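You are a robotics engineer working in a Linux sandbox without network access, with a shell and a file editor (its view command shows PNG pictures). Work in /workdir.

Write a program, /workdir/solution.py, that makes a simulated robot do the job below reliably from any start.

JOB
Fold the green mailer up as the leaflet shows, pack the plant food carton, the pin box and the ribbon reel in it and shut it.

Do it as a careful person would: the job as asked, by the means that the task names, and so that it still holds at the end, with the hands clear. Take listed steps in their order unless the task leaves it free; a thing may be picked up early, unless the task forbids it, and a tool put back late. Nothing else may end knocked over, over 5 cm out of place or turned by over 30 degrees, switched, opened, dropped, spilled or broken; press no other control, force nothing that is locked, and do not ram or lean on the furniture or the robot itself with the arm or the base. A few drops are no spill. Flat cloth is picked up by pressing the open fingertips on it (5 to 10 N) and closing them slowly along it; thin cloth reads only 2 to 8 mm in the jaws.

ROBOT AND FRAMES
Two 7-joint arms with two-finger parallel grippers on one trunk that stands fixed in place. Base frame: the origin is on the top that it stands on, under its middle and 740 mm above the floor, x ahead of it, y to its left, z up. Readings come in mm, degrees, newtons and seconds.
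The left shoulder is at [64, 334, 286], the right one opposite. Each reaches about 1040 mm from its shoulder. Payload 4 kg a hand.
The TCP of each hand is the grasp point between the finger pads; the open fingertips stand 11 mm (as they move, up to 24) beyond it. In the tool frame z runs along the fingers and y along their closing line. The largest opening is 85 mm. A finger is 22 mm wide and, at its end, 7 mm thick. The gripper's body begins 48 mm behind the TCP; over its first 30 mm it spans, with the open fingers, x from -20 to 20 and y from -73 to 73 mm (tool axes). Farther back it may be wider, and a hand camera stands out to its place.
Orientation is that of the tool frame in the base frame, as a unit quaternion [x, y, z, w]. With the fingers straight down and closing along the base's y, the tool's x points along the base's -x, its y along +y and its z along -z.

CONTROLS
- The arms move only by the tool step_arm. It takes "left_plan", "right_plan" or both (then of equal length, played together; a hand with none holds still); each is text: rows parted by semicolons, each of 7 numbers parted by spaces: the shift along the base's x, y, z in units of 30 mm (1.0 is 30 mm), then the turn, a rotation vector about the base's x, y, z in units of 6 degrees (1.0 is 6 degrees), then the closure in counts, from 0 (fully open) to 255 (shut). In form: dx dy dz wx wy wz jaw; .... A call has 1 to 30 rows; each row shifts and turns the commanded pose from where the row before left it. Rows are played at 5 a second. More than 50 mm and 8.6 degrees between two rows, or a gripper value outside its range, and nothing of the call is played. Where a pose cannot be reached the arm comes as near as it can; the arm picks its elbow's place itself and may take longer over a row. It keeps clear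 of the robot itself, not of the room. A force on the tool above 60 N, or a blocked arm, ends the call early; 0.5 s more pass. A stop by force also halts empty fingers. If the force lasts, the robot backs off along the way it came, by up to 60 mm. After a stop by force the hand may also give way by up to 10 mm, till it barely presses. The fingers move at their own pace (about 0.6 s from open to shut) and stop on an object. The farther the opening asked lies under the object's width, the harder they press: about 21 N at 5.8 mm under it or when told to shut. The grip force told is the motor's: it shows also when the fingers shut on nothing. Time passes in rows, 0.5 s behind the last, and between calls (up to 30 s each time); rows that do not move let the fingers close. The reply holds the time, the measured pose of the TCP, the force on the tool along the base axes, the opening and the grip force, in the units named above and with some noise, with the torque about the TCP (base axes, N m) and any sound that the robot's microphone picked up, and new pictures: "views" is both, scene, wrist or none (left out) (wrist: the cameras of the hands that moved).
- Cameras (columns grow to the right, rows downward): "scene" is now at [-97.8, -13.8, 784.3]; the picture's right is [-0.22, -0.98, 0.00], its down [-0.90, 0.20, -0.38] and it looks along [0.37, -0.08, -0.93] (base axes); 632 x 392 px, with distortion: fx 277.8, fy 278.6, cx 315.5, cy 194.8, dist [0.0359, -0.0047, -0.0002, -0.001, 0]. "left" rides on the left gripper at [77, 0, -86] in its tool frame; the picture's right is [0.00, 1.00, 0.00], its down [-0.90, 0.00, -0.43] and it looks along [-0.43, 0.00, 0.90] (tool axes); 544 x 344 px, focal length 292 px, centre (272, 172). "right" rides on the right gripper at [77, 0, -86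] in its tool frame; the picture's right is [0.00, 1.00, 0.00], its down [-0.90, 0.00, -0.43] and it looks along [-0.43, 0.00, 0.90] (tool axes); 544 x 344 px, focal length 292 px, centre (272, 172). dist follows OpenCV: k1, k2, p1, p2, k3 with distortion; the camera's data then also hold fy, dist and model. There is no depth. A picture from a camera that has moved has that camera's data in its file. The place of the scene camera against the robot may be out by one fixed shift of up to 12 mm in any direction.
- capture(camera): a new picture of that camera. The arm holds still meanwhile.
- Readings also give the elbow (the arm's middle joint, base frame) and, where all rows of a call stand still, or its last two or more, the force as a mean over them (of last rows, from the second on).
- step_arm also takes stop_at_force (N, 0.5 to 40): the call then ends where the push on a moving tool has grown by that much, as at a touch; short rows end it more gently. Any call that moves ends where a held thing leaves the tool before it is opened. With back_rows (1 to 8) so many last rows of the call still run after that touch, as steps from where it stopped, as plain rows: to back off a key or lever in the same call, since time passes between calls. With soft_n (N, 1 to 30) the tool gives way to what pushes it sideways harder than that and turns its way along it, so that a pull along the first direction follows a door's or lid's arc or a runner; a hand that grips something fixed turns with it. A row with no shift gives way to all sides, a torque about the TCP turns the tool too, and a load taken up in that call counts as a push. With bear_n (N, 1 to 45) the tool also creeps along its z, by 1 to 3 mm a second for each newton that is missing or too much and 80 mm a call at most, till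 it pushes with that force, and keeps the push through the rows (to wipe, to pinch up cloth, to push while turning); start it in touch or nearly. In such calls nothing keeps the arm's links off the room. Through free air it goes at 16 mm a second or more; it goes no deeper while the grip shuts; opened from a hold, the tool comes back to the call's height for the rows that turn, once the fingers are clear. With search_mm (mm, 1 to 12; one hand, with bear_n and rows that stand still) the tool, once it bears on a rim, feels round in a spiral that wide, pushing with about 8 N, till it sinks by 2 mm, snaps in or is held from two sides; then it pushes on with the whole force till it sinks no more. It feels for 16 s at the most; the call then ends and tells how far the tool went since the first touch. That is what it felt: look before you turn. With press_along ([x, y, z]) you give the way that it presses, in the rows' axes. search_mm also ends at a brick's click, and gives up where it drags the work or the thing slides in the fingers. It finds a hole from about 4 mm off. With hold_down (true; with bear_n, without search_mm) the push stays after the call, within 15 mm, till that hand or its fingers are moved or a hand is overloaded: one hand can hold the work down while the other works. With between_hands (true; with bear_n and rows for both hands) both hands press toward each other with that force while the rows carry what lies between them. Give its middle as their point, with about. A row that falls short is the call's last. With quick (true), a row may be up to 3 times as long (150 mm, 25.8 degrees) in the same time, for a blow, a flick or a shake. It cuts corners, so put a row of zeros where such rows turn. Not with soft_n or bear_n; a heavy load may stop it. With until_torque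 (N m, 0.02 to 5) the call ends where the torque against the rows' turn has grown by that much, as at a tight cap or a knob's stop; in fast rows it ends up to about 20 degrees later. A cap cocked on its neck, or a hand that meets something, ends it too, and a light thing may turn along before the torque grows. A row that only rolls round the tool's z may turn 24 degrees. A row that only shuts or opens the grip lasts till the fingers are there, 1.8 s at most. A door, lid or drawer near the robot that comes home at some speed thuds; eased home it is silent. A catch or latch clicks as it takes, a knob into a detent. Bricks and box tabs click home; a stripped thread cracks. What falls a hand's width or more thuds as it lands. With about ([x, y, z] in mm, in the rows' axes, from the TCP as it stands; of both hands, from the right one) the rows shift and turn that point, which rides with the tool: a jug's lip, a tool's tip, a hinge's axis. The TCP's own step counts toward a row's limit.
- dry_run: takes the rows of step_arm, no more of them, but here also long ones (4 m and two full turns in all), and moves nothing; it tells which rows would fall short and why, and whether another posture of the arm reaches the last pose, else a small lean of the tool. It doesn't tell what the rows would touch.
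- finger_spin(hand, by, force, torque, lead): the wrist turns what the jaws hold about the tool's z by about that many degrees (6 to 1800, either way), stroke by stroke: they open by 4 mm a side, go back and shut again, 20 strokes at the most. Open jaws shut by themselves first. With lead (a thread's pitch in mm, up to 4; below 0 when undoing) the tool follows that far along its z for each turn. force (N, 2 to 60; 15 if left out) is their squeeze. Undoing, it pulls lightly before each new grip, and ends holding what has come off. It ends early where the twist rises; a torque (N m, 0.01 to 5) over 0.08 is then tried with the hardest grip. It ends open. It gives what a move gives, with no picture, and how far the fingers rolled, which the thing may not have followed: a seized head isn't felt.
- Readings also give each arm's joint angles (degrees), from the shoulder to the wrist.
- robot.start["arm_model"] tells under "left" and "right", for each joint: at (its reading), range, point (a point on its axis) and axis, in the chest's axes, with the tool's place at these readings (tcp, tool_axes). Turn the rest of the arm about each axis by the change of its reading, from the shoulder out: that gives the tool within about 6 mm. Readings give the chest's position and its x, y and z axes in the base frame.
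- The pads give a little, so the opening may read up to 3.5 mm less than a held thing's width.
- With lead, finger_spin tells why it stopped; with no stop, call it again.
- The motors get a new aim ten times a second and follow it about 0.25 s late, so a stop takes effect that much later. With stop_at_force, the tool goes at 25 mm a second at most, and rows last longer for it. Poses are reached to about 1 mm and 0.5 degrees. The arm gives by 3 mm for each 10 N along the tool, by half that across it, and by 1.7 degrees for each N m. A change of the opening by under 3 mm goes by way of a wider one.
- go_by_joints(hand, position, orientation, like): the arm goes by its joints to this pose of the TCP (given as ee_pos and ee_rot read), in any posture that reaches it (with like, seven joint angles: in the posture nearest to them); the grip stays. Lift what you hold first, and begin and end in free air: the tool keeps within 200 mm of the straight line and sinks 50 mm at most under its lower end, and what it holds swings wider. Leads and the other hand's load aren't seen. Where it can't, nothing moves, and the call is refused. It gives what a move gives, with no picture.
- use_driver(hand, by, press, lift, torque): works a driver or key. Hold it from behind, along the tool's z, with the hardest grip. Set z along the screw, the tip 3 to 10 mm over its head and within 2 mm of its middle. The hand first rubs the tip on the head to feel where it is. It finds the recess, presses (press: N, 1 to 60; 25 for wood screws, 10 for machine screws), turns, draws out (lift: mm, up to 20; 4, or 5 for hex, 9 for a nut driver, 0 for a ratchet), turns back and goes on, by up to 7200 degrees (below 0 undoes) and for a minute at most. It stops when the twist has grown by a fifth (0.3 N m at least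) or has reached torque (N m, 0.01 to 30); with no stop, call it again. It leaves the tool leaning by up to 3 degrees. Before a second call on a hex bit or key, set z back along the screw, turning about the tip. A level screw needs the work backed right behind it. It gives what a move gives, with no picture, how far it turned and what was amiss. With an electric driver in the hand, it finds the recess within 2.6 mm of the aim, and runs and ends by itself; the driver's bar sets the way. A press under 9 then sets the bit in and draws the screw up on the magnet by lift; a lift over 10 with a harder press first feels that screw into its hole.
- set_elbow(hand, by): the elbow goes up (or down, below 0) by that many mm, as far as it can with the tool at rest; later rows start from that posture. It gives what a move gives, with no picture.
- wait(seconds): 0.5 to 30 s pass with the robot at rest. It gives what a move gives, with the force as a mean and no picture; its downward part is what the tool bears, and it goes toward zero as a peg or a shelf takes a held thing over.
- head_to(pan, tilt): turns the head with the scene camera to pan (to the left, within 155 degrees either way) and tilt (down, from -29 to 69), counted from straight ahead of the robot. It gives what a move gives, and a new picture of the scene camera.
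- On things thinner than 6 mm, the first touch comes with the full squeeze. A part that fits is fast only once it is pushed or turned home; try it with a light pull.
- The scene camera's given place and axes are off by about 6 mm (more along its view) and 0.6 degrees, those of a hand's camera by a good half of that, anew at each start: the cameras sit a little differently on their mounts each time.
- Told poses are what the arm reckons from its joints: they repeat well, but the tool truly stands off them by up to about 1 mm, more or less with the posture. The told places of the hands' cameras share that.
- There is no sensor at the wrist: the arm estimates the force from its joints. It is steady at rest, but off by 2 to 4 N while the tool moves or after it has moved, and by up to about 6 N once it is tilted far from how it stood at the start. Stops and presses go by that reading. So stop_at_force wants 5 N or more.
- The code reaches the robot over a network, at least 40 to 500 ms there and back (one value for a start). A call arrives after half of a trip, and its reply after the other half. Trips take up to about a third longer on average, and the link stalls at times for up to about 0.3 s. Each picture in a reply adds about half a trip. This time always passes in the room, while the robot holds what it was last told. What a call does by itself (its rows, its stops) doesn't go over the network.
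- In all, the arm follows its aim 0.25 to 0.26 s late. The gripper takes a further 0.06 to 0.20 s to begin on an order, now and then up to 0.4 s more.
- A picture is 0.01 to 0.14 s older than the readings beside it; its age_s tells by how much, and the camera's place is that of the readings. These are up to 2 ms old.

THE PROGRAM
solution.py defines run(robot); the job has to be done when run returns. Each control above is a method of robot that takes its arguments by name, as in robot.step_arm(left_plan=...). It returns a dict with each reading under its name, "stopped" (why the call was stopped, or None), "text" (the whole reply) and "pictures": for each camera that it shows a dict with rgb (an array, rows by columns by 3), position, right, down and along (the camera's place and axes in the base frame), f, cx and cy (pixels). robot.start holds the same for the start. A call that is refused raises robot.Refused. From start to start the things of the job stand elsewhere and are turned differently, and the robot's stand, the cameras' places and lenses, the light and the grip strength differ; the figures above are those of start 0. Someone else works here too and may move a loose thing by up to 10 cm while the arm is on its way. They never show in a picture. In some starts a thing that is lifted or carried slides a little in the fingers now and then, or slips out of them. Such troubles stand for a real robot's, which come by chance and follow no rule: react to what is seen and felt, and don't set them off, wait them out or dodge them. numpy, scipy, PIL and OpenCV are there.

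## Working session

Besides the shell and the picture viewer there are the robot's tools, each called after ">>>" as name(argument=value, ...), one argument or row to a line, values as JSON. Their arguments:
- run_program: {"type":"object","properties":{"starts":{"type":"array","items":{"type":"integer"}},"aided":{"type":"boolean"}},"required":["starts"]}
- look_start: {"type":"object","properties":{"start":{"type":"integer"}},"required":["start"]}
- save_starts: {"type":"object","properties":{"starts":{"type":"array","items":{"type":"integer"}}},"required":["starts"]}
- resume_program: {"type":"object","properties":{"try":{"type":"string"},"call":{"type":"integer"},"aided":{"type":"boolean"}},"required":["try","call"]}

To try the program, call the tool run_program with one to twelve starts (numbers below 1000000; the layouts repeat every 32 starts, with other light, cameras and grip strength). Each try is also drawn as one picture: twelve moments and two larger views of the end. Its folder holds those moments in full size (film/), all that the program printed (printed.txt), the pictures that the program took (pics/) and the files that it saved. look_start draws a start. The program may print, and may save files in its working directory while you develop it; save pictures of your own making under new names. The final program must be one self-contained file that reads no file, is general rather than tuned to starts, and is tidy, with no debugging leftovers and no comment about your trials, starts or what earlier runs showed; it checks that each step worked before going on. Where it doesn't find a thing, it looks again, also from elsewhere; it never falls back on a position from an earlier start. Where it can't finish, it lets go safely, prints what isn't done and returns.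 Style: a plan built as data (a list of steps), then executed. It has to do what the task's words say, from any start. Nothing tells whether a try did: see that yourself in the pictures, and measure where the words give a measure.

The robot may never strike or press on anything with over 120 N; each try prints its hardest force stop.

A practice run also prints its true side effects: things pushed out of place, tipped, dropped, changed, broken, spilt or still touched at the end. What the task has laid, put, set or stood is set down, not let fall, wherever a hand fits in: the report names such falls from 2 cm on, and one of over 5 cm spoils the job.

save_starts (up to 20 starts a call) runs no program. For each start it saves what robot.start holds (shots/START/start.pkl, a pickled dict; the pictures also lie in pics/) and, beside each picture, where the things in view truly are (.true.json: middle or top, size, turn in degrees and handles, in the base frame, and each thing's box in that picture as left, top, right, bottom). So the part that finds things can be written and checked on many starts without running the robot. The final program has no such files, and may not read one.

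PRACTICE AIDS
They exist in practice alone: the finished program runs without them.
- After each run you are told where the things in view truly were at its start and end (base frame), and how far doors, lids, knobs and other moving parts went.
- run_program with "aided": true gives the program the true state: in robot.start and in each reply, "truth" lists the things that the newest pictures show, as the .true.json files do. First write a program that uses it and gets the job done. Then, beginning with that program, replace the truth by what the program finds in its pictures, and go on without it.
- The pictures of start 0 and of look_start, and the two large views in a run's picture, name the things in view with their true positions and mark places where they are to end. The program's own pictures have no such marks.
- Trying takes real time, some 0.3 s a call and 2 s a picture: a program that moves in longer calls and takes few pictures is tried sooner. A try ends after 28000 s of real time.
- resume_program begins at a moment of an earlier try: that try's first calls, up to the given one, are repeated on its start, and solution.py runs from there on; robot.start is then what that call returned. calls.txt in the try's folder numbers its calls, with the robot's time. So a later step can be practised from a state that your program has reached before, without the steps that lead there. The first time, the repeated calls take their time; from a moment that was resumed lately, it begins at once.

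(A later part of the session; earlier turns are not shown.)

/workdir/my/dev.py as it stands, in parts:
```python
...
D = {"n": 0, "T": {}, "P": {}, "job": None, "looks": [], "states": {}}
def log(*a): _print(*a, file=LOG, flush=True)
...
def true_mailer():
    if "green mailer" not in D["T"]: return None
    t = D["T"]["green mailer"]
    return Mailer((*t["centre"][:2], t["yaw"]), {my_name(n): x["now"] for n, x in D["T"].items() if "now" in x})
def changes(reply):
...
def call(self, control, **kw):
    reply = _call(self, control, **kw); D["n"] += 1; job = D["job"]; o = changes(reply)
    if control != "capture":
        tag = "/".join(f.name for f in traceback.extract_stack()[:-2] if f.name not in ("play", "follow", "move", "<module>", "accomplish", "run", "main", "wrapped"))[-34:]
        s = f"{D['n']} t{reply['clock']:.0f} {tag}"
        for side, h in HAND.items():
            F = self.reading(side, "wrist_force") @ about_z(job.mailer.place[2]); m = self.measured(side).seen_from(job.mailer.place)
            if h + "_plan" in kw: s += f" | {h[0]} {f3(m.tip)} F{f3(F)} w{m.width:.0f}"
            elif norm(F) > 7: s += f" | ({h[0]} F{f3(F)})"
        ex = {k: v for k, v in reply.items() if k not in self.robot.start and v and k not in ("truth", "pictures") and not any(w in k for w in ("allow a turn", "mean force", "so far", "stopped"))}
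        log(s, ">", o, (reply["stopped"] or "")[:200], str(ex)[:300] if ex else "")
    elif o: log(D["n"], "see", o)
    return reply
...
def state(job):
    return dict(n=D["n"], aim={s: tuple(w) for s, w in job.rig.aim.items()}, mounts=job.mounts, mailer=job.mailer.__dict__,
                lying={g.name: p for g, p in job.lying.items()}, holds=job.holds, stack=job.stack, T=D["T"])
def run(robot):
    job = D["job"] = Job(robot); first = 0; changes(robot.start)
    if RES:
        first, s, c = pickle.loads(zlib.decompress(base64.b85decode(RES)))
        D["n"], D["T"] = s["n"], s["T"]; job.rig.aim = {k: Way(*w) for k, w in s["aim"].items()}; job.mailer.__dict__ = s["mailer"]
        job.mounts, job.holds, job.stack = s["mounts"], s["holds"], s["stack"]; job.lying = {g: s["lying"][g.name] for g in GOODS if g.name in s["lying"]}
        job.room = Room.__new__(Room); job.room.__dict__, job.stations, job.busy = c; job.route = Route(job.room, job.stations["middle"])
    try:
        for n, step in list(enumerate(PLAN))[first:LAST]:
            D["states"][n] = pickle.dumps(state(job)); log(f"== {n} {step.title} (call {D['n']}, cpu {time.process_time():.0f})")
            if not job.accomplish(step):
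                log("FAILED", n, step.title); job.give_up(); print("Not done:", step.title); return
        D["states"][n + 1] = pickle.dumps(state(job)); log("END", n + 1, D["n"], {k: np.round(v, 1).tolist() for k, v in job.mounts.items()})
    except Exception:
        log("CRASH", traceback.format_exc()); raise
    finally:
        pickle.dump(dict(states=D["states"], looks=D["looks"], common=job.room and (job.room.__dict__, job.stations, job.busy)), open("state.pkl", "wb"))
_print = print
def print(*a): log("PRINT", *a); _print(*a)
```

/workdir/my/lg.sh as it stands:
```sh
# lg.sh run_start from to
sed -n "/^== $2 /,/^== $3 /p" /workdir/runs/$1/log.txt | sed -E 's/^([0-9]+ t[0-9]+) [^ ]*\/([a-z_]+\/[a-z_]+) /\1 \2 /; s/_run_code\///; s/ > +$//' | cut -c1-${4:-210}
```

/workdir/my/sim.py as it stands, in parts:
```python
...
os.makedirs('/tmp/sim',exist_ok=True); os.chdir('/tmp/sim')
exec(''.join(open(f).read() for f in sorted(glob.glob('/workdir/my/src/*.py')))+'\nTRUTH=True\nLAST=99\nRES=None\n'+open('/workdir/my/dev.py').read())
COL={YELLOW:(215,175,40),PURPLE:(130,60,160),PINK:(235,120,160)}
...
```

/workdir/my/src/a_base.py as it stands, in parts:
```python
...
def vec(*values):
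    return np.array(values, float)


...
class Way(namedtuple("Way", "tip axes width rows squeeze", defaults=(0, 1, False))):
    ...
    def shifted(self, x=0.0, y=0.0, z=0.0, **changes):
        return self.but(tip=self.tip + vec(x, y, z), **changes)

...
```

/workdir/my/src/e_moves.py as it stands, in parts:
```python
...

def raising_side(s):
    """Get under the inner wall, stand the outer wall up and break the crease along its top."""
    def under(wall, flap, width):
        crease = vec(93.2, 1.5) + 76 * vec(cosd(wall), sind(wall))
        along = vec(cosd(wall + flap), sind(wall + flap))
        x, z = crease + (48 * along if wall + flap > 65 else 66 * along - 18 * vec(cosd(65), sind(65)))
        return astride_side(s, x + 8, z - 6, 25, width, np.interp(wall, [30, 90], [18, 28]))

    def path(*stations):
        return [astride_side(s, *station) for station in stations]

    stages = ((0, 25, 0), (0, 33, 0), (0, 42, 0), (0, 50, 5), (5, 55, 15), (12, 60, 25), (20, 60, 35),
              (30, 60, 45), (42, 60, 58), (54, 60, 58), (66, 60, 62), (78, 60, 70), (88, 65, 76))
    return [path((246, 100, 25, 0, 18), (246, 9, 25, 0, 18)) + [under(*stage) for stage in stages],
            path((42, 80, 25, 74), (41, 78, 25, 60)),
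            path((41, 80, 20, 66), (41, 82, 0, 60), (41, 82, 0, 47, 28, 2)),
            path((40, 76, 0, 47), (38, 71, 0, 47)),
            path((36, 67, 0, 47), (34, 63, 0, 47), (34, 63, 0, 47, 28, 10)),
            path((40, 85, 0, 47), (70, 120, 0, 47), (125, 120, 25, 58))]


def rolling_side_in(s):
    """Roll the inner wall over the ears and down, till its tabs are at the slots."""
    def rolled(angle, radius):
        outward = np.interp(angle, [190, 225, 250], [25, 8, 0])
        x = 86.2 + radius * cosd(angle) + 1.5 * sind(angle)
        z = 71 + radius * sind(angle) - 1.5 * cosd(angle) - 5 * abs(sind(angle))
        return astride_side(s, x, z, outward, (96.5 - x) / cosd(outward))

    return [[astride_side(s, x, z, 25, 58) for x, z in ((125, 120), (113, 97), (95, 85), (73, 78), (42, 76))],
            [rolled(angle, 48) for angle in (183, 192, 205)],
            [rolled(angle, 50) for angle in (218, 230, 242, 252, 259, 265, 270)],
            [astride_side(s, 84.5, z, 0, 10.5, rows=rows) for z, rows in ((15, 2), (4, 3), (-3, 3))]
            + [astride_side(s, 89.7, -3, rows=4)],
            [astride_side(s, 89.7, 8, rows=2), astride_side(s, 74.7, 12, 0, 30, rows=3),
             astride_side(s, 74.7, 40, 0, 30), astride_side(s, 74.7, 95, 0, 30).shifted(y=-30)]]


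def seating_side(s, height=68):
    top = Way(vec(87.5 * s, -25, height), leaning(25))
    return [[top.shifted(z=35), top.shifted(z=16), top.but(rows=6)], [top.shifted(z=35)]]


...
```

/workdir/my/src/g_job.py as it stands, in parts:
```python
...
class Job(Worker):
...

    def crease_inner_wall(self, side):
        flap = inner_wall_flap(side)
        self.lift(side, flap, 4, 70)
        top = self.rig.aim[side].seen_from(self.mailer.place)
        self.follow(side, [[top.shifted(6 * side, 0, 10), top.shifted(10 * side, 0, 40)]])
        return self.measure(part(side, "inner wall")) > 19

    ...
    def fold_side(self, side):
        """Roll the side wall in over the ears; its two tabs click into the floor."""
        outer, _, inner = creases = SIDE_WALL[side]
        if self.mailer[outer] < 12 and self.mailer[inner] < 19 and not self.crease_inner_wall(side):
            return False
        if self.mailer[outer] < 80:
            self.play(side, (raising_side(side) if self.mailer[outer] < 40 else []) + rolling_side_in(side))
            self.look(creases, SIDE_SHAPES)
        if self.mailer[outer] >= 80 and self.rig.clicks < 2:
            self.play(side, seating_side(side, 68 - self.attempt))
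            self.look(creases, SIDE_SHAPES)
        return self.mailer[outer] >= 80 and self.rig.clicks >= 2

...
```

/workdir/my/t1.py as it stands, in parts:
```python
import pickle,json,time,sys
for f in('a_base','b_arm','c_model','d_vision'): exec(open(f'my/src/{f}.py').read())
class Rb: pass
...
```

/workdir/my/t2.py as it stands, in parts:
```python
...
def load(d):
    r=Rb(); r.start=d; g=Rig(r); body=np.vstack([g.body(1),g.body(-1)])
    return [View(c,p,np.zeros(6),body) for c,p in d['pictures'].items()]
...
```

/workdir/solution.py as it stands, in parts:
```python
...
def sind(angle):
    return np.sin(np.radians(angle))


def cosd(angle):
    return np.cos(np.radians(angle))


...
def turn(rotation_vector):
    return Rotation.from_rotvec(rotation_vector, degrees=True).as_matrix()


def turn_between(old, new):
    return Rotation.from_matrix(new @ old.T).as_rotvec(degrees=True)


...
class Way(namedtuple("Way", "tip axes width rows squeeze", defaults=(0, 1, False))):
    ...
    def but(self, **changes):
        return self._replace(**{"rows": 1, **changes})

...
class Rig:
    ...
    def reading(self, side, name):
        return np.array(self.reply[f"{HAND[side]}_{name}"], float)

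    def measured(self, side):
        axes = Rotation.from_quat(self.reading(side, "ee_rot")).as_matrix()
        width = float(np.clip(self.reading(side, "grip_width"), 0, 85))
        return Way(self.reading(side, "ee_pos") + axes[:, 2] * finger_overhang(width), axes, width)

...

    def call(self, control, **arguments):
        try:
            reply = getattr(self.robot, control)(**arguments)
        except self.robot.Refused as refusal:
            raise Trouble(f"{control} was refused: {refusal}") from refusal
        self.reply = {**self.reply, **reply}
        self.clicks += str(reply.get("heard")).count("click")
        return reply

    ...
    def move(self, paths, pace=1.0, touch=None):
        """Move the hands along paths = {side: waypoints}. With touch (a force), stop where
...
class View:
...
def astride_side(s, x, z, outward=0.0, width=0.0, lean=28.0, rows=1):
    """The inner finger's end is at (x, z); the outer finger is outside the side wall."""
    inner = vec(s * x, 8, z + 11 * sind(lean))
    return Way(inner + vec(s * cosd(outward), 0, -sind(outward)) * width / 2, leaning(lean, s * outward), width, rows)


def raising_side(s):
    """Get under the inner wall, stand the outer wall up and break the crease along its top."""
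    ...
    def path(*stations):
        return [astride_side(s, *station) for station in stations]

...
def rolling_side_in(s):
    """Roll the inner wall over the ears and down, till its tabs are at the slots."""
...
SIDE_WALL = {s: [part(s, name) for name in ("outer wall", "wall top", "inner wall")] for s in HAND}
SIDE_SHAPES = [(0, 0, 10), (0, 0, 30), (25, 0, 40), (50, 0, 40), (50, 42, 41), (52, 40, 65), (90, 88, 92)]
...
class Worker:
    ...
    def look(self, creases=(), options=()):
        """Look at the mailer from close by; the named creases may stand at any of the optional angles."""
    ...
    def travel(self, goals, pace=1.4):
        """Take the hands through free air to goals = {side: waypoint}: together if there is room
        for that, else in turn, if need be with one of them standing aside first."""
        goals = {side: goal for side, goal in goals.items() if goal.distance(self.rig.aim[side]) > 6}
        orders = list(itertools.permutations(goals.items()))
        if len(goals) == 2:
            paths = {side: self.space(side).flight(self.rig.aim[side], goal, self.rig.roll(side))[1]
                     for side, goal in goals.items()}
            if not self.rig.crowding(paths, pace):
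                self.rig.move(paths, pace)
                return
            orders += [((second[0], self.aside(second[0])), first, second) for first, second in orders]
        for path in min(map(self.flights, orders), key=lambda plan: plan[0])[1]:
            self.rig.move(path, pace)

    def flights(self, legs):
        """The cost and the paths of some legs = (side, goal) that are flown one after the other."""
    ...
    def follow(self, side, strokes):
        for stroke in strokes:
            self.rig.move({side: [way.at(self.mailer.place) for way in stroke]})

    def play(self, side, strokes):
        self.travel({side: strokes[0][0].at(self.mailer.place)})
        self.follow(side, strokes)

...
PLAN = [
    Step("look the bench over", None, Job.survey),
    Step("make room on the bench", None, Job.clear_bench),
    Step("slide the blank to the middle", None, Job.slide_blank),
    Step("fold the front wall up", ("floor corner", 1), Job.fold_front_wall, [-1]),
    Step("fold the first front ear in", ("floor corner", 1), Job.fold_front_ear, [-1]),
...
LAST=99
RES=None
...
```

```bash
cd /workdir
for r in 043_start27 043_start8 043_start19 044_start19 044_start0 044_start3 044_start23 044_start11 044_start6; do echo "# $r"; grep -E "/lift" runs/$r/log.txt | sed -E 's/ \| \([lr] F\([^)]*\)\)//; s/^[0-9]+ t[0-9]+ //; s/crease_inner_wall/ciw/; s/ w0//; s/\/lift \|//' | cut -c1-75 | paste - - | cut -c1-130 | head -6; done
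```

```text
# 043_start27
e/fold_front_wall/bend/lift/travel | r (-21,-144,99) F(-1,0,0) >   	run_code/fold_front_wall/bend r (-22,-136,-1) F(-1,-7,2) >   
run_code/fold_front_wall/bend r (-22,-97,54) F(0,-3,2) >  FW=64  	code/ciw/lift/travel | r (-249,1,105) F(-1,-1,0) >   
n/_run_code/ciw r (-241,1,3) F(-13,-3,4) >   	n/_run_code/ciw r (-198,1,65) F(-7,-2,12) >  RIW=63 RWT=5  
ode/fold_back_ear/bend/lift/travel | r (-154,77,105) F(-1,-1,0) >   	/_run_code/fold_back_ear/bend r (-147,77,5) F(-13,-4,4) >   
/_run_code/fold_back_ear/bend r (-121,76,49) F(-6,-1,9) >  RBE=59  	code/ciw/lift/travel | l (250,2,105) F(-1,1,0) >   
n/_run_code/ciw l (242,1,3) F(11,-1,4) >   	n/_run_code/ciw l (199,0,66) F(5,1,10) >  LIW=63 LWT=6  
# 043_start8
e/fold_front_wall/bend/lift/travel | r (-22,-144,99) F(1,0,-1) >   	run_code/fold_front_wall/bend r (-21,-136,-1) F(1,-7,1) >   
run_code/fold_front_wall/bend r (-22,-98,55) F(1,-5,0) >  @mai=204,6,2,90,0	code/ciw/lift/travel | r (-249,1,104) F(-1,-1,-1) >   
n/_run_code/ciw r (-241,0,3) F(-10,-3,2) >   	n/_run_code/ciw r (-198,1,65) F(-7,0,9) >  RIW=64 RWT=5  
ode/fold_back_ear/bend/lift/travel | r (-155,76,106) F(0,1,-1) >   	/_run_code/fold_back_ear/bend r (-147,76,5) F(-10,-3,4) >   
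/_run_code/fold_back_ear/bend r (-121,76,49) F(-6,-2,6) >  RBE=59  	code/ciw/lift/travel | l (250,0,105) F(-1,0,0) >   
n/_run_code/ciw l (241,1,3) F(12,-2,6) >   	n/_run_code/ciw l (199,1,65) F(5,0,10) >  LIW=64 LWT=4  
# 043_start19
e/fold_front_wall/bend/lift/travel | r (-21,-146,99) F(-2,2,1) >   	run_code/fold_front_wall/bend r (-21,-136,-1) F(-2,-4,1) >   
run_code/fold_front_wall/bend r (-22,-103,58) F(-4,-10,8) >  FW=58  	code/ciw/lift/travel | r (-248,0,104) F(1,1,-1) >   
n/_run_code/ciw r (-241,0,3) F(-15,-2,4) >   	n/_run_code/ciw r (-197,1,65) F(-7,4,11) >  RIW=66 RWT=3  
ode/fold_back_ear/bend/lift/travel | r (-153,75,106) F(1,-3,0) >   	/_run_code/fold_back_ear/bend r (-147,76,5) F(-17,-3,2) >   
/_run_code/fold_back_ear/bend r (-120,77,50) F(-7,1,5) >  RBE=61  	code/ciw/lift/travel | l (250,1,103) F(2,-1,1) >   
n/_run_code/ciw l (242,0,3) F(11,-1,6) >   	n/_run_code/ciw l (199,0,65) F(6,1,10) >  LIW=63 LWT=5  
# 044_start19
e/fold_front_wall/bend/lift/travel | r (-22,-145,99) F(-2,3,-1) >   	run_code/fold_front_wall/bend r (-21,-137,-1) F(-1,-4,1) >   
run_code/fold_front_wall/bend r (-21,-100,55) F(-2,-5,0) >  FW=62  	code/ciw/lift/travel | r (-248,0,104) F(0,-1,-2) >   
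n/_run_code/ciw r (-240,-1,3) F(-14,-1,3) >   	n/_run_code/ciw r (-197,0,65) F(-7,1,9) >  RIW=66 RWT=3  
ode/fold_back_ear/bend/lift/travel | r (-152,74,105) F(0,-1,-1) >   	/_run_code/fold_back_ear/bend r (-146,75,5) F(-14,-2,2) >   
/_run_code/fold_back_ear/bend r (-119,75,49) F(-8,0,8) >  RBE=59  	code/ciw/lift/travel | l (250,0,104) F(1,-1,1) >   
n/_run_code/ciw l (242,0,4) F(12,-1,6) >   	n/_run_code/ciw l (199,0,65) F(6,0,9) >  LIW=63 LWT=6  
# 044_start0
e/fold_front_wall/bend/lift/travel | r (-22,-146,100) F(3,1,0) >   	run_code/fold_front_wall/bend r (-22,-137,0) F(4,-4,1) >   
run_code/fold_front_wall/bend r (-21,-100,55) F(2,-3,1) >  FW=62  	code/ciw/lift/travel | r (-249,0,105) F(1,-1,-2) >   
n/_run_code/ciw r (-241,0,3) F(-10,0,5) >   	n/_run_code/ciw r (-198,0,65) F(-4,4,13) >  RIW=65 RWT=4  
ode/fold_back_ear/bend/lift/travel | r (-154,75,106) F(1,0,-2) >   	/_run_code/fold_back_ear/bend r (-146,74,5) F(-9,-3,4) >   
/_run_code/fold_back_ear/bend r (-120,74,49) F(-7,-2,7) >  RBE=58  	code/ciw/lift/travel | l (250,1,104) F(0,-1,0) >   
n/_run_code/ciw l (242,1,3) F(12,1,4) >   	n/_run_code/ciw l (199,1,65) F(6,-1,8) >  LIW=63 LWT=6  
# 044_start3
e/fold_front_wall/bend/lift/travel | r (-23,-144,99) F(0,0,1) >   	run_code/fold_front_wall/bend r (-23,-137,-1) F(-2,-7,4) >   
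run_code/fold_front_wall/bend r (-23,-98,54) F(0,-5,2) >  @gre=213,1,2,89,0	code/ciw/lift/travel | r (-250,2,104) F(-1,-1,0) >   
n/_run_code/ciw r (-241,2,3) F(-10,-1,7) >   	n/_run_code/ciw r (-199,2,64) F(-8,0,9) >  RIW=61 RWT=6  
ode/fold_back_ear/bend/lift/travel | r (-155,76,105) F(-2,0,0) >   	/_run_code/fold_back_ear/bend r (-147,77,5) F(-11,-1,6) >   
/_run_code/fold_back_ear/bend r (-121,77,49) F(-7,-3,6) >  RBE=58  	code/ciw/lift/travel | l (248,1,104) F(-2,-2,1) >   
n/_run_code/ciw l (241,0,3) F(12,-1,4) >   	n/_run_code/ciw l (198,0,65) F(6,0,8) >  LIW=64 LWT=5  
# 044_start23
e/fold_front_wall/bend/lift/travel | r (-25,-143,99) F(1,1,-2) >   	run_code/fold_front_wall/bend r (-24,-136,-1) F(0,-9,2) >   
run_code/fold_front_wall/bend r (-26,-101,58) F(-6,-12,8) >  @gre=200,-3,2,	code/ciw/lift/travel | r (-252,4,104) F(2,-1,0) >   
n/_run_code/ciw r (-242,3,3) F(-7,-2,3) >   	n/_run_code/ciw r (-201,3,65) F(-5,0,5) >  RIW=53 RWT=12  
ode/fold_back_ear/bend/lift/travel | r (-157,78,106) F(2,-1,-1) >   	/_run_code/fold_back_ear/bend r (-147,78,5) F(-7,-2,4) >   
/_run_code/fold_back_ear/bend r (-122,78,48) F(-4,0,3) >  RBE=57  	code/ciw/lift/travel | l (250,1,104) F(0,1,3) >   
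n/_run_code/ciw l (242,0,3) F(13,2,7) >   	n/_run_code/ciw l (198,0,65) F(8,1,9) >  LIW=63 LWT=6  
# 044_start11
e/fold_front_wall/bend/lift/travel | r (-23,-144,99) F(0,-1,0) >   	run_code/fold_front_wall/bend r (-23,-137,-1) F(0,-7,1) >   
run_code/fold_front_wall/bend r (-23,-98,54) F(-1,-6,0) >  FW=63  	code/ciw/lift/travel | r (-251,0,104) F(2,2,-1) >   
n/_run_code/ciw r (-242,0,3) F(-10,1,3) >   	n/_run_code/ciw r (-200,0,65) F(-4,0,8) >  RIW=60 RWT=8  
ode/fold_back_ear/bend/lift/travel | r (-156,75,106) F(1,1,-1) >   	/_run_code/fold_back_ear/bend r (-147,75,5) F(-9,-1,4) >   
/_run_code/fold_back_ear/bend r (-121,75,49) F(-5,0,5) >  RBE=59  	code/ciw/lift/travel | l (249,-1,105) F(-1,4,-2) >   
n/_run_code/ciw l (241,0,3) F(12,1,3) >   	n/_run_code/ciw l (198,0,65) F(7,3,11) >  LIW=64 LWT=5  
# 044_start6
e/fold_front_wall/bend/lift/travel | r (-22,-147,100) F(-1,-1,2) >   	run_code/fold_front_wall/bend r (-22,-135,-1) F(-1,-3,-1) > 
run_code/fold_front_wall/bend r (-23,-104,57) F(-2,-11,7) >  FW=56  	code/ciw/lift/travel | r (-249,-2,105) F(1,-1,0) >   
n/_run_code/ciw r (-241,-3,3) F(-13,-4,2) >   	n/_run_code/ciw r (-197,-2,65) F(-7,0,9) >  RIW=64 RWT=5  
ode/fold_back_ear/bend/lift/travel | r (-154,72,106) F(0,-1,-1) >   	/_run_code/fold_back_ear/bend r (-145,72,5) F(-9,-5,4) >   
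/_run_code/fold_back_ear/bend r (-116,72,45) F(-1,-1,0) >   	ode/fold_back_ear/bend/lift/travel | r (-153,73,106) F(0,-1,1) >   
/_run_code/fold_back_ear/bend r (-146,73,5) F(-13,-3,3) >   	/_run_code/fold_back_ear/bend r (-116,72,46) F(-1,-2,-1) >   
```

```bash
cd /workdir && sh my/lg.sh 044_start3 15 17 170 | grep -v "travel\|let_go\|press |" | tail -n +17 | head -16; for r in 043_start27 043_start8 044_start19 044_start23 044_start11; do echo "# $r"; grep -E " fold_side" $PWD/runs/$r/log.txt | grep -v travel | sed -E 's/ \| \([lr] F\([^)]*\)\)//; s/^[0-9]+ t[0-9]+ fold_side//; s/stopped in.*/STOP/' | awk '/,(82|83|84|81)\) F/{p=1} /,(25|24|23|22|21|26|27|12|13|14|15|76|75|74|77|70|71|72|73|100|101)\) F/{print}' | cut -c1-100; done
```

```text
249 t432 fold_side | r (-86,-25,76) F(-3,3,21) w0
250 t433 fold_side | (l F(-1,0,9)) | r (-87,-25,102) F(-1,2,-1) w0
  FIT 0.80 (241,32,91) err[-2.1, 1.6, 1.0] L=-3/0 LFE=83/90 LBE=79/90 LWT=89/84 LIW=93/97 RFE=92/90 RWT=88/69 RIW=92/110
256 t439 fold_side | (l F(-1,0,7)) | r (-86,-26,76) F(-2,3,25) w0
257 t440 fold_side | r (-87,-26,101) F(-1,0,0) w0
  FIT 0.81 (241,32,91) err[-2.0, 1.7, 1.0] L=-3/0 LFE=83/90 LBE=76/90 LWT=89/84 LIW=93/97 RFE=92/90 RWT=89/69 RIW=93/109
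263 t446 fold_side | r (-86,-26,75) F(-3,4,26) w0
264 t447 fold_side | r (-87,-25,100) F(-1,0,0) w0
  FIT 0.81 (241,32,91) err[-1.9, 1.8, 1.1] L=-3/0 LFE=83/90 LBE=74/90 LWT=89/84 LIW=93/97 RFE=92/90 RWT=89/70 RIW=93/109
270 t453 fold_side | (l F(-1,-1,7)) | r (-86,-26,75) F(-3,4,30) w0
271 t454 fold_side | r (-87,-25,98) F(-1,1,0) w0
  FIT 0.78 (241,32,91) err[-1.9, 1.8, 1.1] L=-3/0 LFE=83/90 LBE=73/90 LWT=89/84 LIW=93/97 RFE=92/90 RWT=89/70 RIW=93/109
FAILED 15 roll the second side wall in
276 t458 give_up/recover | r (-135,-45,216) F(-1,1,0) w85
PRINT Not done: roll the second side wall in
# 043_start27
# 043_start8
# 044_start19
# 044_start23
# 044_start11
```

```bash
cd /workdir && cat my/lg.sh; for r in 043_start27 043_start8 044_start19 044_start23 044_start11; do echo "# $r"; grep -E "fold_side" runs/$r/log.txt | grep -v "travel" | sed -E 's/ \| \([lr] F\([^)]*\)\)//; s/^[0-9]+ t[0-9]+ [^ ]+//; s/stopped in.*/STOP/' | grep -E ',(2[1-7]|1[2-5]|7[4-7]|100|101)\) F' | grep -v "(-90,26,5) F.*w3$" | cut -c1-100; done
```

```text
# lg.sh run_start from to
sed -n "/^== $2 /,/^== $3 /p" /workdir/runs/$1/log.txt | sed -E 's/^([0-9]+ t[0-9]+) [^ ]*\/([a-z_]+\/[a-z_]+) /\1 \2 /; s/_run_code\///; s/ > +$//' | cut -c1-${4:-210}
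# 043_start27
 | l (87,8,25) F(-7,1,6) w16 >  LIW=98 LWT=74  
 | l (90,6,14) F(4,3,28) w9 >  LIW=110 LWT=70  
 | l (90,-23,101) F(-1,0,-1) w30 >  LWT=75 LIW=104  
 | l (87,-25,76) F(0,3,16) w0 >  LWT=81 LIW=98  {'heard': 'click, click'}
 | r (-90,8,21) F(3,0,1) w13 >  RIW=107 RWT=70  
 | l (90,-6,44) F(1,1,10) w10 | r (-91,6,13) F(-5,-2,32) w10 >   
 | r (-90,-23,101) F(-1,-1,0) w30 >  RWT=73 RIW=106  
 | r (-87,-25,76) F(-1,1,22) w0 >  RWT=80 RIW=99  {'heard': 'click, click'}
# 043_start8
 | l (86,8,27) F(-2,-1,10) w17 >  LIW=96 LWT=75  
 | l (90,5,13) F(5,-1,20) w11 | r (-91,25,5) F(1,-1,29) w3 >   
 | l (86,-26,76) F(2,2,16) w0 >  LWT=81 LIW=98  {'heard': 'click, click'}
 | r (-89,8,23) F(3,0,5) w13 >  RIW=107 ROW=90 RWT=70  
 | r (-91,8,12) F(-5,1,27) w9 >  RIW=99 RWT=81  {'heard': 'click, click'}
 | r (-90,-22,100) F(0,0,-1) w30 >   
# 044_start19
 | l (90,6,13) F(7,1,26) w11 >   
 | l (90,-23,101) F(1,0,0) w30 >  LWT=74 LIW=105  
 | l (87,-25,76) F(2,1,15) w0 >  LWT=83 LIW=97 LOW=90  {'heard': 'click, click'}
 | r (-90,7,22) F(2,1,4) w11 >  RIW=109 ROW=90 RWT=69  
 | r (-91,7,13) F(-3,1,30) w9 >   
 | r (-91,-23,100) F(0,0,-3) w30 >  RWT=75 RIW=104  
 | r (-87,-26,76) F(-1,1,20) w0 >  RWT=81 RIW=98  {'heard': 'click, click'}
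# 044_start23
 | l (88,7,27) F(-3,3,11) w16 >  LIW=97 LWT=75  
 | l (91,7,13) F(5,3,24) w10 >  LIW=109 LWT=71  
 | l (91,-23,100) F(-1,1,0) w30 >  LWT=74 LIW=105  
 | l (87,-25,76) F(2,4,16) w0 >  LWT=81 LIW=98 LOW=90  {'heard': 'click, click'}
 | r (-90,8,22) F(3,0,8) w10 >  RIW=110 RWT=70  
 | r (-90,6,13) F(-4,2,35) w10 >  @gre=243,30,2,90,0  
 | r (-87,-24,76) F(0,1,22) w0 >  RWT=80 RIW=99  {'heard': 'click, click'}
# 044_start11
 | l (88,6,26) F(-5,3,8) w15 >  LIW=101 LWT=73 LFE=89  
 | l (91,6,13) F(6,4,25) w9 >  LOW=90 LIW=110 LWT=70  
 | l (91,-23,101) F(-1,3,-3) w30 >  LWT=75 LIW=104  
 | l (87,-26,76) F(0,5,16) w0 >  LWT=81 LIW=98  {'heard': 'click, click'}
 | r (-89,7,23) F(6,2,5) w13 >  RIW=106 ROW=90 RWT=70  
 | r (-90,7,14) F(2,1,0) w11 >  RIW=109 STOP
 | l (90,-6,44) F(-2,0,7) w10 | r (-91,6,13) F(-4,0,28) w9 >  RIW=106 RWT=74  
 | r (-89,-21,100) F(1,1,-1) w30 >  RWT=76 RIW=103  
 | r (-86,-24,75) F(1,3,14) w0 >  RWT=80 RIW=99  {'heard': 'click, click'}
```

```bash
cd /workdir
cat > my/build.py <<'E'
"""build.py final | dev|truth [LAST|+n] [run:step ...] [x=file]"""
import sys,glob,pickle,zlib,base64
src=''.join(open(f).read() for f in sorted(glob.glob('/workdir/my/src/*.py')))
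if sys.argv[1] in('dev','truth'):
    last=sys.argv[2] if len(sys.argv)>2 else '99'; res={}; extra=''
    for a in sys.argv[3:]:
        if a.startswith('x='): extra+=open('/workdir/'+a[2:]).read(); continue
        r,k=a.split(':'); d=pickle.load(open(f'/workdir/runs/{r}/state.pkl','rb')); s=pickle.loads(d['states'][int(k)])
        t=[float(l.split()[1]) for l in open(f'/workdir/runs/{r}/calls.txt') if l.split()[0]==str(s['n'])][0]
        res[t]=base64.b85encode(zlib.compress(pickle.dumps((int(k),s,d['common'])))).decode(); print('resume',r,'at call',s['n'],'t',t)
    src+=f'\nTRUTH={sys.argv[1]=="truth"}\nLAST={last!r}\nRES={res!r}\n'+open('/workdir/my/dev.py').read()+extra
open('/workdir/solution.py','w').write(src); print(len(src.splitlines()),'lines')
E
cat > my/ed.py <<'E'
F={k:'/workdir/my/src/'+v+'.py' for k,v in dict(a='a_base',b='b_arm',c='c_model',d='d_vision',e='e_moves',f='f_room',g='g_job').items()}
F['dev']='/workdir/my/dev.py'; F['sim']='/workdir/my/sim.py'
def sub(f,a,b):
    f=F.get(f,f); s=open(f).read(); assert s.count(a)==1,(f,a,s.count(a)); open(f,'w').write(s.replace(a,b))
def span(f,a,z,b):
    """replace from a up to (not including) z"""
    f=F.get(f,f); s=open(f).read(); assert s.count(a)==1,(f,a,s.count(a)); i=s.index(a); j=s.index(z,i+1); open(f,'w').write(s[:i]+b+s[j:])
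E
python3 - <<'E'
import sys; sys.path.insert(0,'/workdir/my')
from ed import *
sub('dev','first, s, c = pickle.loads(zlib.decompress(base64.b85decode(RES)))','first, s, c = pickle.loads(zlib.decompress(base64.b85decode(RES[min(RES, key=lambda t: abs(t - robot.start["clock"]))])))')
sub('dev','[first:LAST]:','[first:int(LAST) + first * (LAST[0] == "+")]:')
sub('dev','''job = D["job"]; o = changes(reply)
''','''job = D["job"]; o = changes(reply)
    if control == "dry_run": log(D["n"], "DRY", reply.get("text", "")[:300].replace("\\n", " ")); return reply
    D.setdefault("arm", []).append((D["n"], {k: v for k, v in reply.items() if k not in ("pictures", "truth", "text")}))
    if "fold_side" in [f.name for f in traceback.extract_stack()] and (t := true_mailer()) and control != "capture":
        k = -next(iter(job.holds), 0); a, b, c = np.cumsum([t[n] for n in SIDE_WALL[k]])
        if c > 250: o = f" [{a:.1f} {b - a:.1f} {c - b:.1f} tabX {93.2 + 69 * cosd(a) + 7 * cosd(b) + 68 * cosd(c):.1f} z {1.5 + 69 * sind(a) + 7 * sind(b) + 68 * sind(c):.1f}]"
''')
sub('dev','pickle.dump(dict(states=D["states"],','pickle.dump(dict(arm=D.get("arm"), states=D["states"],')
sub('sim',"LAST=99","LAST=\"99\"")
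sub('b','''    def call(self, control, **arguments):''','''    def trim(self, side):
        """In free air a hand is where it is aimed, so the reckoned aim is drawn toward the reading."""
        aim, now = self.aim[side], self.measured(side)
        self.aim[side] = aim.but(tip=aim.tip + 0.4 * (now.tcp - aim.tcp),
                                 axes=turn(0.4 * turn_between(aim.axes, now.axes)) @ aim.axes)

    def call(self, control, **arguments):''')
sub('g','''                self.rig.move(paths, pace)
                return
''','''                return self.fly(paths, pace)
''')
sub('g','''            self.rig.move(path, pace)

''','''            self.fly(path, pace)

    def fly(self, paths, pace):
        self.rig.move(paths, pace)
        for side in paths:
            self.rig.trim(side)

''')
E
cat > my/x1.py <<'E'
def fold_side(self, side):
    s = side
    self.play(side, raising_side(s)[:2] + [[astride_side(s, 42, 76, 25, 58)]] + rolling_side_in(s)[1:3])
    self.follow(side, [[astride_side(s, 84.5, 14, 0, 10.5)], [astride_side(s, 84.5, 10.5, 0, 10.5)], [astride_side(s, 89.7, 10.5, rows=4)]])
    for z in (8, 5, 2, -1):
        if self.rig.clicks < 2: self.follow(side, [[astride_side(s, 89.7, z, rows=2)]])
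    for z, w in ((7, 0), (7, 5), (7, 8), (7, 11), (3, 11), (-1, 11)):
        if self.rig.clicks < 2: self.follow(side, [[astride_side(s, 89.7 - w / 2, z, 0, w, rows=2)]])
    self.follow(side, [[astride_side(s, 89.7, -2, rows=2)], [astride_side(s, 89.7, -2, rows=10)]])
    self.follow(side, [[astride_side(s, 89.7, 5, rows=2), astride_side(s, 82.7, 5, 0, 14, rows=3)], rolling_side_in(s)[-1][1:]])
    self.look(SIDE_WALL[s], SIDE_SHAPES)
    return True
for i in (13, 15): PLAN[i] = PLAN[i]._replace(action=fold_side)
E
python3 my/build.py dev 16 044_start3:13 044_start19:13 044_start23:13 x=my/x1.py
```

```text
resume 044_start3 at call 173 t 306.9
resume 044_start19 at call 153 t 246.6
resume 044_start23 at call 175 t 367.0
1939 lines
```

>>> resume_program(
  try="runs/044_start3",
  call=173,
  aided=true,
)

```text
start 3: the program ran to its end; ended at 373 s after 52 calls; force stops 0; side effects: none; picture: runs/045_start3/film.png
truly, at the start (base frame, mm): green mailer middle [254.0, -255.0, 2.0], turned 96.0 degrees; plant food carton middle [80.0, -550.0, 8.0], turned 147.0 degrees; green mailer inside top [250.0, -255.0, 3.0], turned 96.0 degrees; pin box middle [266.0, 106.0, 8.0], turned -128.0 degrees; ribbon reel middle [22.0, 128.0, 8.0], turned -20.0 degrees; green mailer left front ear middle [356.0, -360.0, 2.0], turned to -0.0 degrees (shut 90.0, open 0.0); green mailer left inner wall middle [276.0, -457.0, 2.0], turned to 0.0 degrees (shut 90.0, open 0.0); green mailer left wall top middle [272.0, -420.0, 2.0], turned to 0.0 degrees (shut 90.0, open 0.0); green mailer left outer wall middle [268.0, -382.0, 2.0], turned to -0.0 degrees (shut 90.0, open 0.0); green mailer front wall middle [345.0, -245.0, 2.0], turned to -0.0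 degrees (shut 90.0, open 0.0); green mailer left back ear middle [177.0, -379.0, 2.0], turned to 0.0 degrees (shut 90.0, open 0.0); green mailer right front ear middle [331.0, -131.0, 2.0], turned to -0.0 degrees (shut 90.0, open 0.0); green mailer back wall middle [164.0, -265.0, 2.0], turned to -0.0 degrees (shut 90.0, open 0.0); green mailer right wall top middle [237.0, -90.0, 2.0], turned to 0.0 degrees (shut 90.0, open 0.0); green mailer right inner wall middle [233.0, -53.0, 2.0], turned to 0.0 degrees (shut 90.0, open 0.0); green mailer right outer wall middle [241.0, -128.0, 2.0], turned to -0.0 degrees (shut 90.0, open 0.0)
truly, at the end (base frame, mm): green mailer middle [309.0, -139.0, 2.0], turned 90.0 degrees; plant food carton middle [80.0, -550.0, 8.0], turned 147.0 degrees; green mailer inside top [305.0, -139.0, 3.0], turned 90.0 degrees; pin box middle [252.0, -583.0, 8.0], turned 120.0 degrees; ribbon reel middle [312.0, 294.0, 8.0], turned 11.0 degrees; green mailer left inner wall middle [310.0, -339.0, 17.0], turned to 26.4 degrees (shut 90.0, open 0.0); green mailer left front ear middle [343.0, -229.0, 36.0], turned to 90.1 degrees (shut 90.0, open 0.0); green mailer left wall top middle [310.0, -305.0, 2.0], turned to -0.1 degrees (shut 90.0, open 0.0); green mailer left outer wall middle [310.0, -267.0, 2.0], turned to 0.0 degrees (shut 90.0, open 0.0); green mailer left back ear middle [245.0, -230.0, 42.0], turned to 89.1 degrees (shut 90.0, open 0.0); green mailer left lid wing middle [161.0, -247.0, 84.0], turned to 0.3 degrees (shut 90.0, open 0.0)
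truly, parts that move: green mailer left front ear turns from 90 (shut) to 0 (open) degrees: -0 at the start, -26 to 158 on the way, 90.1 at the end; green mailer left inner wall turns from 90 (shut) to 0 (open) degrees: 0 at the start, 0 to 60.9 on the way, 26.4 at the end; green mailer left wall top turns from 90 (shut) to 0 (open) degrees: 0 at the start, -0.1 to 6.5 on the way, -0.1 at the end; green mailer left outer wall turns from 90 (shut) to 0 (open) degrees: -0 at the start, -0.1 to 0.3 on the way, 0 at the end; green mailer front wall turns from 90 (shut) to 0 (open) degrees: -0 at the start, -0 to 145.9 on the way, 86.2 at the end; green mailer left back ear turns from 90 (shut) to 0 (open) degrees: 0 at the start, 0 to 159.4 on the way, 89.1 at the end; green mailer right front ear turns from 90 (shut) to 0 (open) degrees: -0 at the start, -26 to 160.3 on the way, 89.4 at the end; green mailer back wall turns from 90 (shut) to 0 (open) degrees: -0 at the start, -0.1 to 85.3 on the way, 42 at the end
slide the box to the middle: the mailer does not look as it should
slide the box to the middle: the mailer does not look as it should
slide the box to the middle: the mailer does not look as it should
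slide the box to the middle: the mailer does not look as it should
Not done: slide the box to the middle
```

```bash
cd /workdir; r=$(ls runs | tail -1); echo $r; sh my/lg.sh $r 13 17 170 | grep -v "travel\|let_go\|press |\|take_hold"
```

```text
045_start3
== 13 roll the first side wall in (call 173, cpu 1)
175 t313 fold_side | l (95,8,83) F(-1,-3,2) w76 | (r F(-2,1,31)) >  LWT=10 LIW=59 LOW=88 LFE=91  
176 t315 fold_side | l (69,7,71) F(2,0,0) w61 | (r F(-2,1,30)) >  LIW=75 LWT=13 LOW=90 LBE=91  
177 t316 fold_side | l (70,7,70) F(3,0,2) w60 | (r F(-2,1,31))
178 t318 fold_side | l (70,8,46) F(1,-2,1) w56 | (r F(-2,1,31)) >  LIW=108 LWT=10  
179 t320 fold_side | l (89,7,23) F(-3,-3,3) w14 | (r F(-2,1,30)) >  [90.4 48.2 125.4 tabX 80.4 z 7.5]  
180 t321 fold_side | l (90,7,22) F(0,-2,6) w12 | (r F(-2,1,30)) >  [90.4 53.3 122.6 tabX 82.7 z 6.8]  
181 t322 fold_side | l (90,7,18) F(2,0,5) w12 | (r F(-2,1,30)) >  [90.4 54.7 122.0 tabX 83.5 z 6.6]  
182 t324 fold_side | l (91,8,17) F(4,0,5) w9 | (r F(-2,1,30)) >  [90.4 59.0 120.6 tabX 86.7 z 6.1]  
183 t325 fold_side | l (91,8,17) F(5,1,10) w9 | (r F(-2,1,30)) >  [90.4 59.4 120.2 tabX 86.7 z 6.0]  
184 t326 fold_side | l (91,7,17) F(6,0,16) w9 | (r F(-3,1,30)) >  [90.4 59.8 119.8 tabX 86.6 z 6.0]  
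185 t327 fold_side | l (91,8,17) F(7,1,22) w9 | (r F(-2,1,30)) >  [90.4 60.3 119.4 tabX 86.7 z 5.9]  
186 t328 fold_side | l (91,7,16) F(9,1,28) w9 | (r F(-3,1,30)) >  [90.3 60.7 118.9 tabX 86.6 z 5.9]  
187 t329 fold_side | l (91,7,16) F(4,-1,11) w9 | (r F(-3,1,30)) >  [90.3 61.0 118.7 tabX 86.7 z 5.9]  
188 t331 fold_side | l (91,7,16) F(5,-1,11) w9 | (r F(-3,1,30)) >  [90.3 61.1 118.6 tabX 86.7 z 5.8]  
189 t332 fold_side | l (91,7,15) F(5,1,9) w9 | (r F(-3,1,30)) >  [90.3 61.7 118.0 tabX 86.7 z 5.8]  
190 t334 fold_side | l (90,7,14) F(3,0,5) w12 | (r F(-3,1,30)) >  [90.4 68.3 109.4 tabX 83.9 z 5.1]  
191 t335 fold_side | l (90,6,14) F(3,1,13) w12 | (r F(-3,1,30)) >  [90.4 68.7 108.9 tabX 83.8 z 5.0]  
192 t336 fold_side | l (90,6,13) F(4,1,20) w12 | (r F(-3,1,30)) >  [90.4 68.7 108.8 tabX 83.7 z 5.0]  
193 t337 fold_side | l (91,6,13) F(7,1,22) w9 | (r F(-3,1,30)) >  [90.0 72.8 107.4 tabX 86.8 z 4.6]  
194 t340 fold_side | l (91,6,13) F(7,2,22) w9 | (r F(-3,1,30)) >  [90.0 72.8 107.4 tabX 86.8 z 4.6]  
195 t342 fold_side | l (89,6,13) F(1,-2,6) w14 | (r F(-3,1,30)) >  [90.4 78.6 100.7 tabX 85.5 z 3.8]  
196 t344 fold_side | l (90,-22,101) F(-1,0,-2) w30 | (r F(-3,1,30)) >  [89.8 72.1 107.0 tabX 85.5 z 4.7]  
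  FIT 0.89 (308,-140,90) err[-0.8, -1.5, 0.5] LWT=89/72 LIW=93/107 RFE=94/90 RBE=95/89
== 14 slide the box to the middle (call 200, cpu 2)
204 see  LBE=80
  FIT 0.65 (308,-140,91) err[-1.1, -1.0, 0.9] BW=84/42 LBE=87/80 LOW=91/52 LWT=89/36 LIW=93/66
  FIT 0.19 (280,-132,103) err[-29.0, 7.4, 12.7] BW=85/42 LBE=89/80 LOW=92/52 LWT=89/36 LIW=93/66 RFE=94/90 RBE=92/89
PRINT slide the box to the middle: the mailer does not look as it should
206 t353 recover | l (135,-46,218) F(0,0,0) w85
207 t355 recover | r (-136,-46,217) F(-1,0,0) w85
  FIT 0.64 (308,-140,91) err[-0.9, -0.9, 0.9] BW=83/42 L=2/-1 LBE=87/80 LOW=92/52 LWT=89/36 LIW=93/66
  FIT 0.18 (281,-131,102) err[-28.5, 7.7, 12.5] BW=85/42 LBE=89/80 LOW=92/52 LWT=89/36 LIW=93/66 RFE=94/90 RBE=92/89
PRINT slide the box to the middle: the mailer does not look as it should
211 t357 recover | l (135,-46,222) F(0,-1,0) w85
212 t358 recover | r (-136,-46,220) F(-1,1,0) w85
  FIT 0.65 (308,-140,91) err[-1.0, -1.0, 1.0] BW=84/42 LBE=87/80 LOW=92/52 LWT=89/36 LIW=93/66
  FIT 0.18 (280,-131,102) err[-28.7, 7.6, 12.5] BW=85/42 LBE=89/80 LOW=92/52 LWT=88/36 LIW=93/66 RFE=94/90 RBE=92/89
PRINT slide the box to the middle: the mailer does not look as it should
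217 t362 recover | l (135,-45,218) F(0,-1,0) w85
218 t363 recover | r (-136,-46,223) F(-1,1,0) w85
  FIT 0.64 (308,-140,91) err[-0.7, -0.9, 0.9] BW=83/42 LBE=87/80 LOW=92/52 LWT=89/36 LIW=93/66
  FIT 0.20 (281,-132,102) err[-28.3, 7.5, 12.5] BW=85/42 LBE=90/80 LOW=92/52 LWT=88/36 LIW=93/66 RFE=94/90 RBE=92/89
PRINT slide the box to the middle: the mailer does not look as it should
FAILED 14 slide the box to the middle
223 t367 give_up/recover | l (135,-45,221) F(-1,0,-1) w85
224 t368 give_up/recover | r (-135,-45,217) F(0,0,0) w85
PRINT Not done: slide the box to the middle
```

```bash
cd /workdir && python3 - <<'E'
import sys; sys.path.insert(0,'/workdir/my')
from ed import *
span('e','def raising_side(s):','def seating_side','''def raising_side(s):
    """Get under the inner wall and stand the outer wall up by it."""
    def under(wall, flap, width):
        crease = vec(93.2, 1.5) + 76 * vec(cosd(wall), sind(wall))
        along = vec(cosd(wall + flap), sind(wall + flap))
        x, z = crease + (48 * along if wall + flap > 65 else 66 * along - 18 * vec(cosd(65), sind(65)))
        return astride_side(s, x + 8, z - 6, 25, width, np.interp(wall, [30, 90], [18, 28]))

    stages = ((0, 25, 0), (0, 33, 0), (0, 42, 0), (0, 50, 5), (5, 55, 15), (12, 60, 25), (20, 60, 35),
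              (30, 60, 45), (42, 60, 58), (54, 60, 58), (66, 60, 62), (78, 60, 70), (88, 65, 76))
    return [[astride_side(s, 246, z, 25, 0, 18) for z in (100, 9)] + [under(*stage) for stage in stages],
            [astride_side(s, x, z, 25, width) for x, z, width in ((42, 80, 74), (41, 78, 60), (42, 76, 58))]]


def raising_sprung_side(s):
    """Stand up a side wall that has been folded and has sprung half open."""
    return [[astride_side(s, x, z, 25, 58) for x, z in ((125, 120), (113, 97), (95, 85), (73, 78), (42, 76))]]


def rolling_side_in(s):
    """Roll the inner wall over the ears and down. While the palm bears on the wall's top, a
    pinch brings the tabs over their slots; as the jaws open again, the tabs go home."""
    def rolled(angle, radius):
        outward = np.interp(angle, [190, 225, 250], [25, 8, 0])
        x = 86.2 + radius * cosd(angle) + 1.5 * sind(angle)
        z = 71 + radius * sind(angle) - 1.5 * cosd(angle) - 5 * abs(sind(angle))
        return astride_side(s, x, z, outward, (96.5 - x) / cosd(outward))

    def astride(*stations):
        return [astride_side(s, 89.7 - width / 2, z, 0, width, rows=rows) for z, width, rows in stations]

    return [[rolled(angle, 48) for angle in (183, 192, 205)],
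            [rolled(angle, 50) for angle in (218, 230, 242, 252, 259, 265, 268)],
            astride((15, 12, 2), (4, 12, 3), (-3, 12, 3)), astride((-3, 0, 4)), astride((-3, 15, 3), (-3, 15, 8)),
            astride((12, 15, 3), (16, 30, 2), (40, 30, 1)) + [astride_side(s, 74.7, 95, 0, 30).shifted(y=-30)]]


''')
sub('g','(raising_side(side) if self.mailer[outer] < 40 else []) + rolling_side_in(side))','(raising_side if self.mailer[outer] < 40 else raising_sprung_side)(side) + rolling_side_in(side))')
E
python3 my/build.py dev 16 044_start3:13 044_start19:13 044_start23:13
```

```text
resume 044_start3 at call 173 t 306.9
resume 044_start19 at call 153 t 246.6
resume 044_start23 at call 175 t 367.0
1925 lines
```

>>> resume_program(
  try="runs/044_start3",
  call=173,
  aided=true,
)

```text
start 3: the program ran to its end; ended at 400 s after 52 calls; force stops 0; side effects: none; picture: runs/046_start3/film.png
truly, at the start (base frame, mm): green mailer middle [254.0, -255.0, 2.0], turned 96.0 degrees; plant food carton middle [80.0, -550.0, 8.0], turned 147.0 degrees; green mailer inside top [250.0, -255.0, 3.0], turned 96.0 degrees; pin box middle [266.0, 106.0, 8.0], turned -128.0 degrees; ribbon reel middle [22.0, 128.0, 8.0], turned -20.0 degrees; green mailer left front ear middle [356.0, -360.0, 2.0], turned to -0.0 degrees (shut 90.0, open 0.0); green mailer left inner wall middle [276.0, -457.0, 2.0], turned to 0.0 degrees (shut 90.0, open 0.0); green mailer left wall top middle [272.0, -420.0, 2.0], turned to 0.0 degrees (shut 90.0, open 0.0); green mailer left outer wall middle [268.0, -382.0, 2.0], turned to -0.0 degrees (shut 90.0, open 0.0); green mailer front wall middle [345.0, -245.0, 2.0], turned to -0.0 degrees (shut 90.0, open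 0.0); green mailer left back ear middle [177.0, -379.0, 2.0], turned to 0.0 degrees (shut 90.0, open 0.0); green mailer right front ear middle [331.0, -131.0, 2.0], turned to -0.0 degrees (shut 90.0, open 0.0); green mailer back wall middle [164.0, -265.0, 2.0], turned to -0.0 degrees (shut 90.0, open 0.0); green mailer right wall top middle [237.0, -90.0, 2.0], turned to 0.0 degrees (shut 90.0, open 0.0); green mailer right inner wall middle [233.0, -53.0, 2.0], turned to 0.0 degrees (shut 90.0, open 0.0); green mailer right outer wall middle [241.0, -128.0, 2.0], turned to -0.0 degrees (shut 90.0, open 0.0)
truly, at the end (base frame, mm): green mailer middle [310.0, -139.0, 2.0], turned 90.0 degrees; plant food carton middle [80.0, -550.0, 8.0], turned 147.0 degrees; green mailer inside top [306.0, -139.0, 3.0], turned 90.0 degrees; pin box middle [252.0, -583.0, 8.0], turned 120.0 degrees; ribbon reel middle [312.0, 294.0, 8.0], turned 11.0 degrees; green mailer left inner wall middle [310.0, -339.0, 17.0], turned to 26.4 degrees (shut 90.0, open 0.0); green mailer left front ear middle [344.0, -229.0, 36.0], turned to 90.0 degrees (shut 90.0, open 0.0); green mailer left wall top middle [310.0, -305.0, 2.0], turned to -0.1 degrees (shut 90.0, open 0.0); green mailer left outer wall middle [310.0, -267.0, 2.0], turned to 0.0 degrees (shut 90.0, open 0.0); green mailer left back ear middle [244.0, -230.0, 42.0], turned to 88.8 degrees (shut 90.0, open 0.0); green mailer left lid wing middle [158.0, -247.0, 80.0], turned to 0.3 degrees (shut 90.0, open 0.0)
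truly, parts that move: green mailer left front ear turns from 90 (shut) to 0 (open) degrees: -0 at the start, -0 to 90.1 on the way, 90 at the end; green mailer left inner wall turns from 90 (shut) to 0 (open) degrees: 0 at the start, 0 to 26.5 on the way, 26.4 at the end; green mailer left wall top turns from 90 (shut) to 0 (open) degrees: 0 at the start, -0.1 to 0 on the way, -0.1 at the end; green mailer left outer wall turns from 90 (shut) to 0 (open) degrees: -0 at the start, -0 to 0.2 on the way, 0 at the end; green mailer front wall turns from 90 (shut) to 0 (open) degrees: -0 at the start, -0 to 86.3 on the way, 85.7 at the end; green mailer left back ear turns from 90 (shut) to 0 (open) degrees: 0 at the start, 0 to 89.1 on the way, 88.8 at the end; green mailer right front ear turns from 90 (shut) to 0 (open) degrees: -0 at the start, -0 to 92.4 on the way, 88.5 at the end; green mailer back wall turns from 90 (shut) to 0 (open) degrees: -0 at the start, -0 to 85.3 on the way, 39.5 at the end
Not done: roll the first side wall in
```

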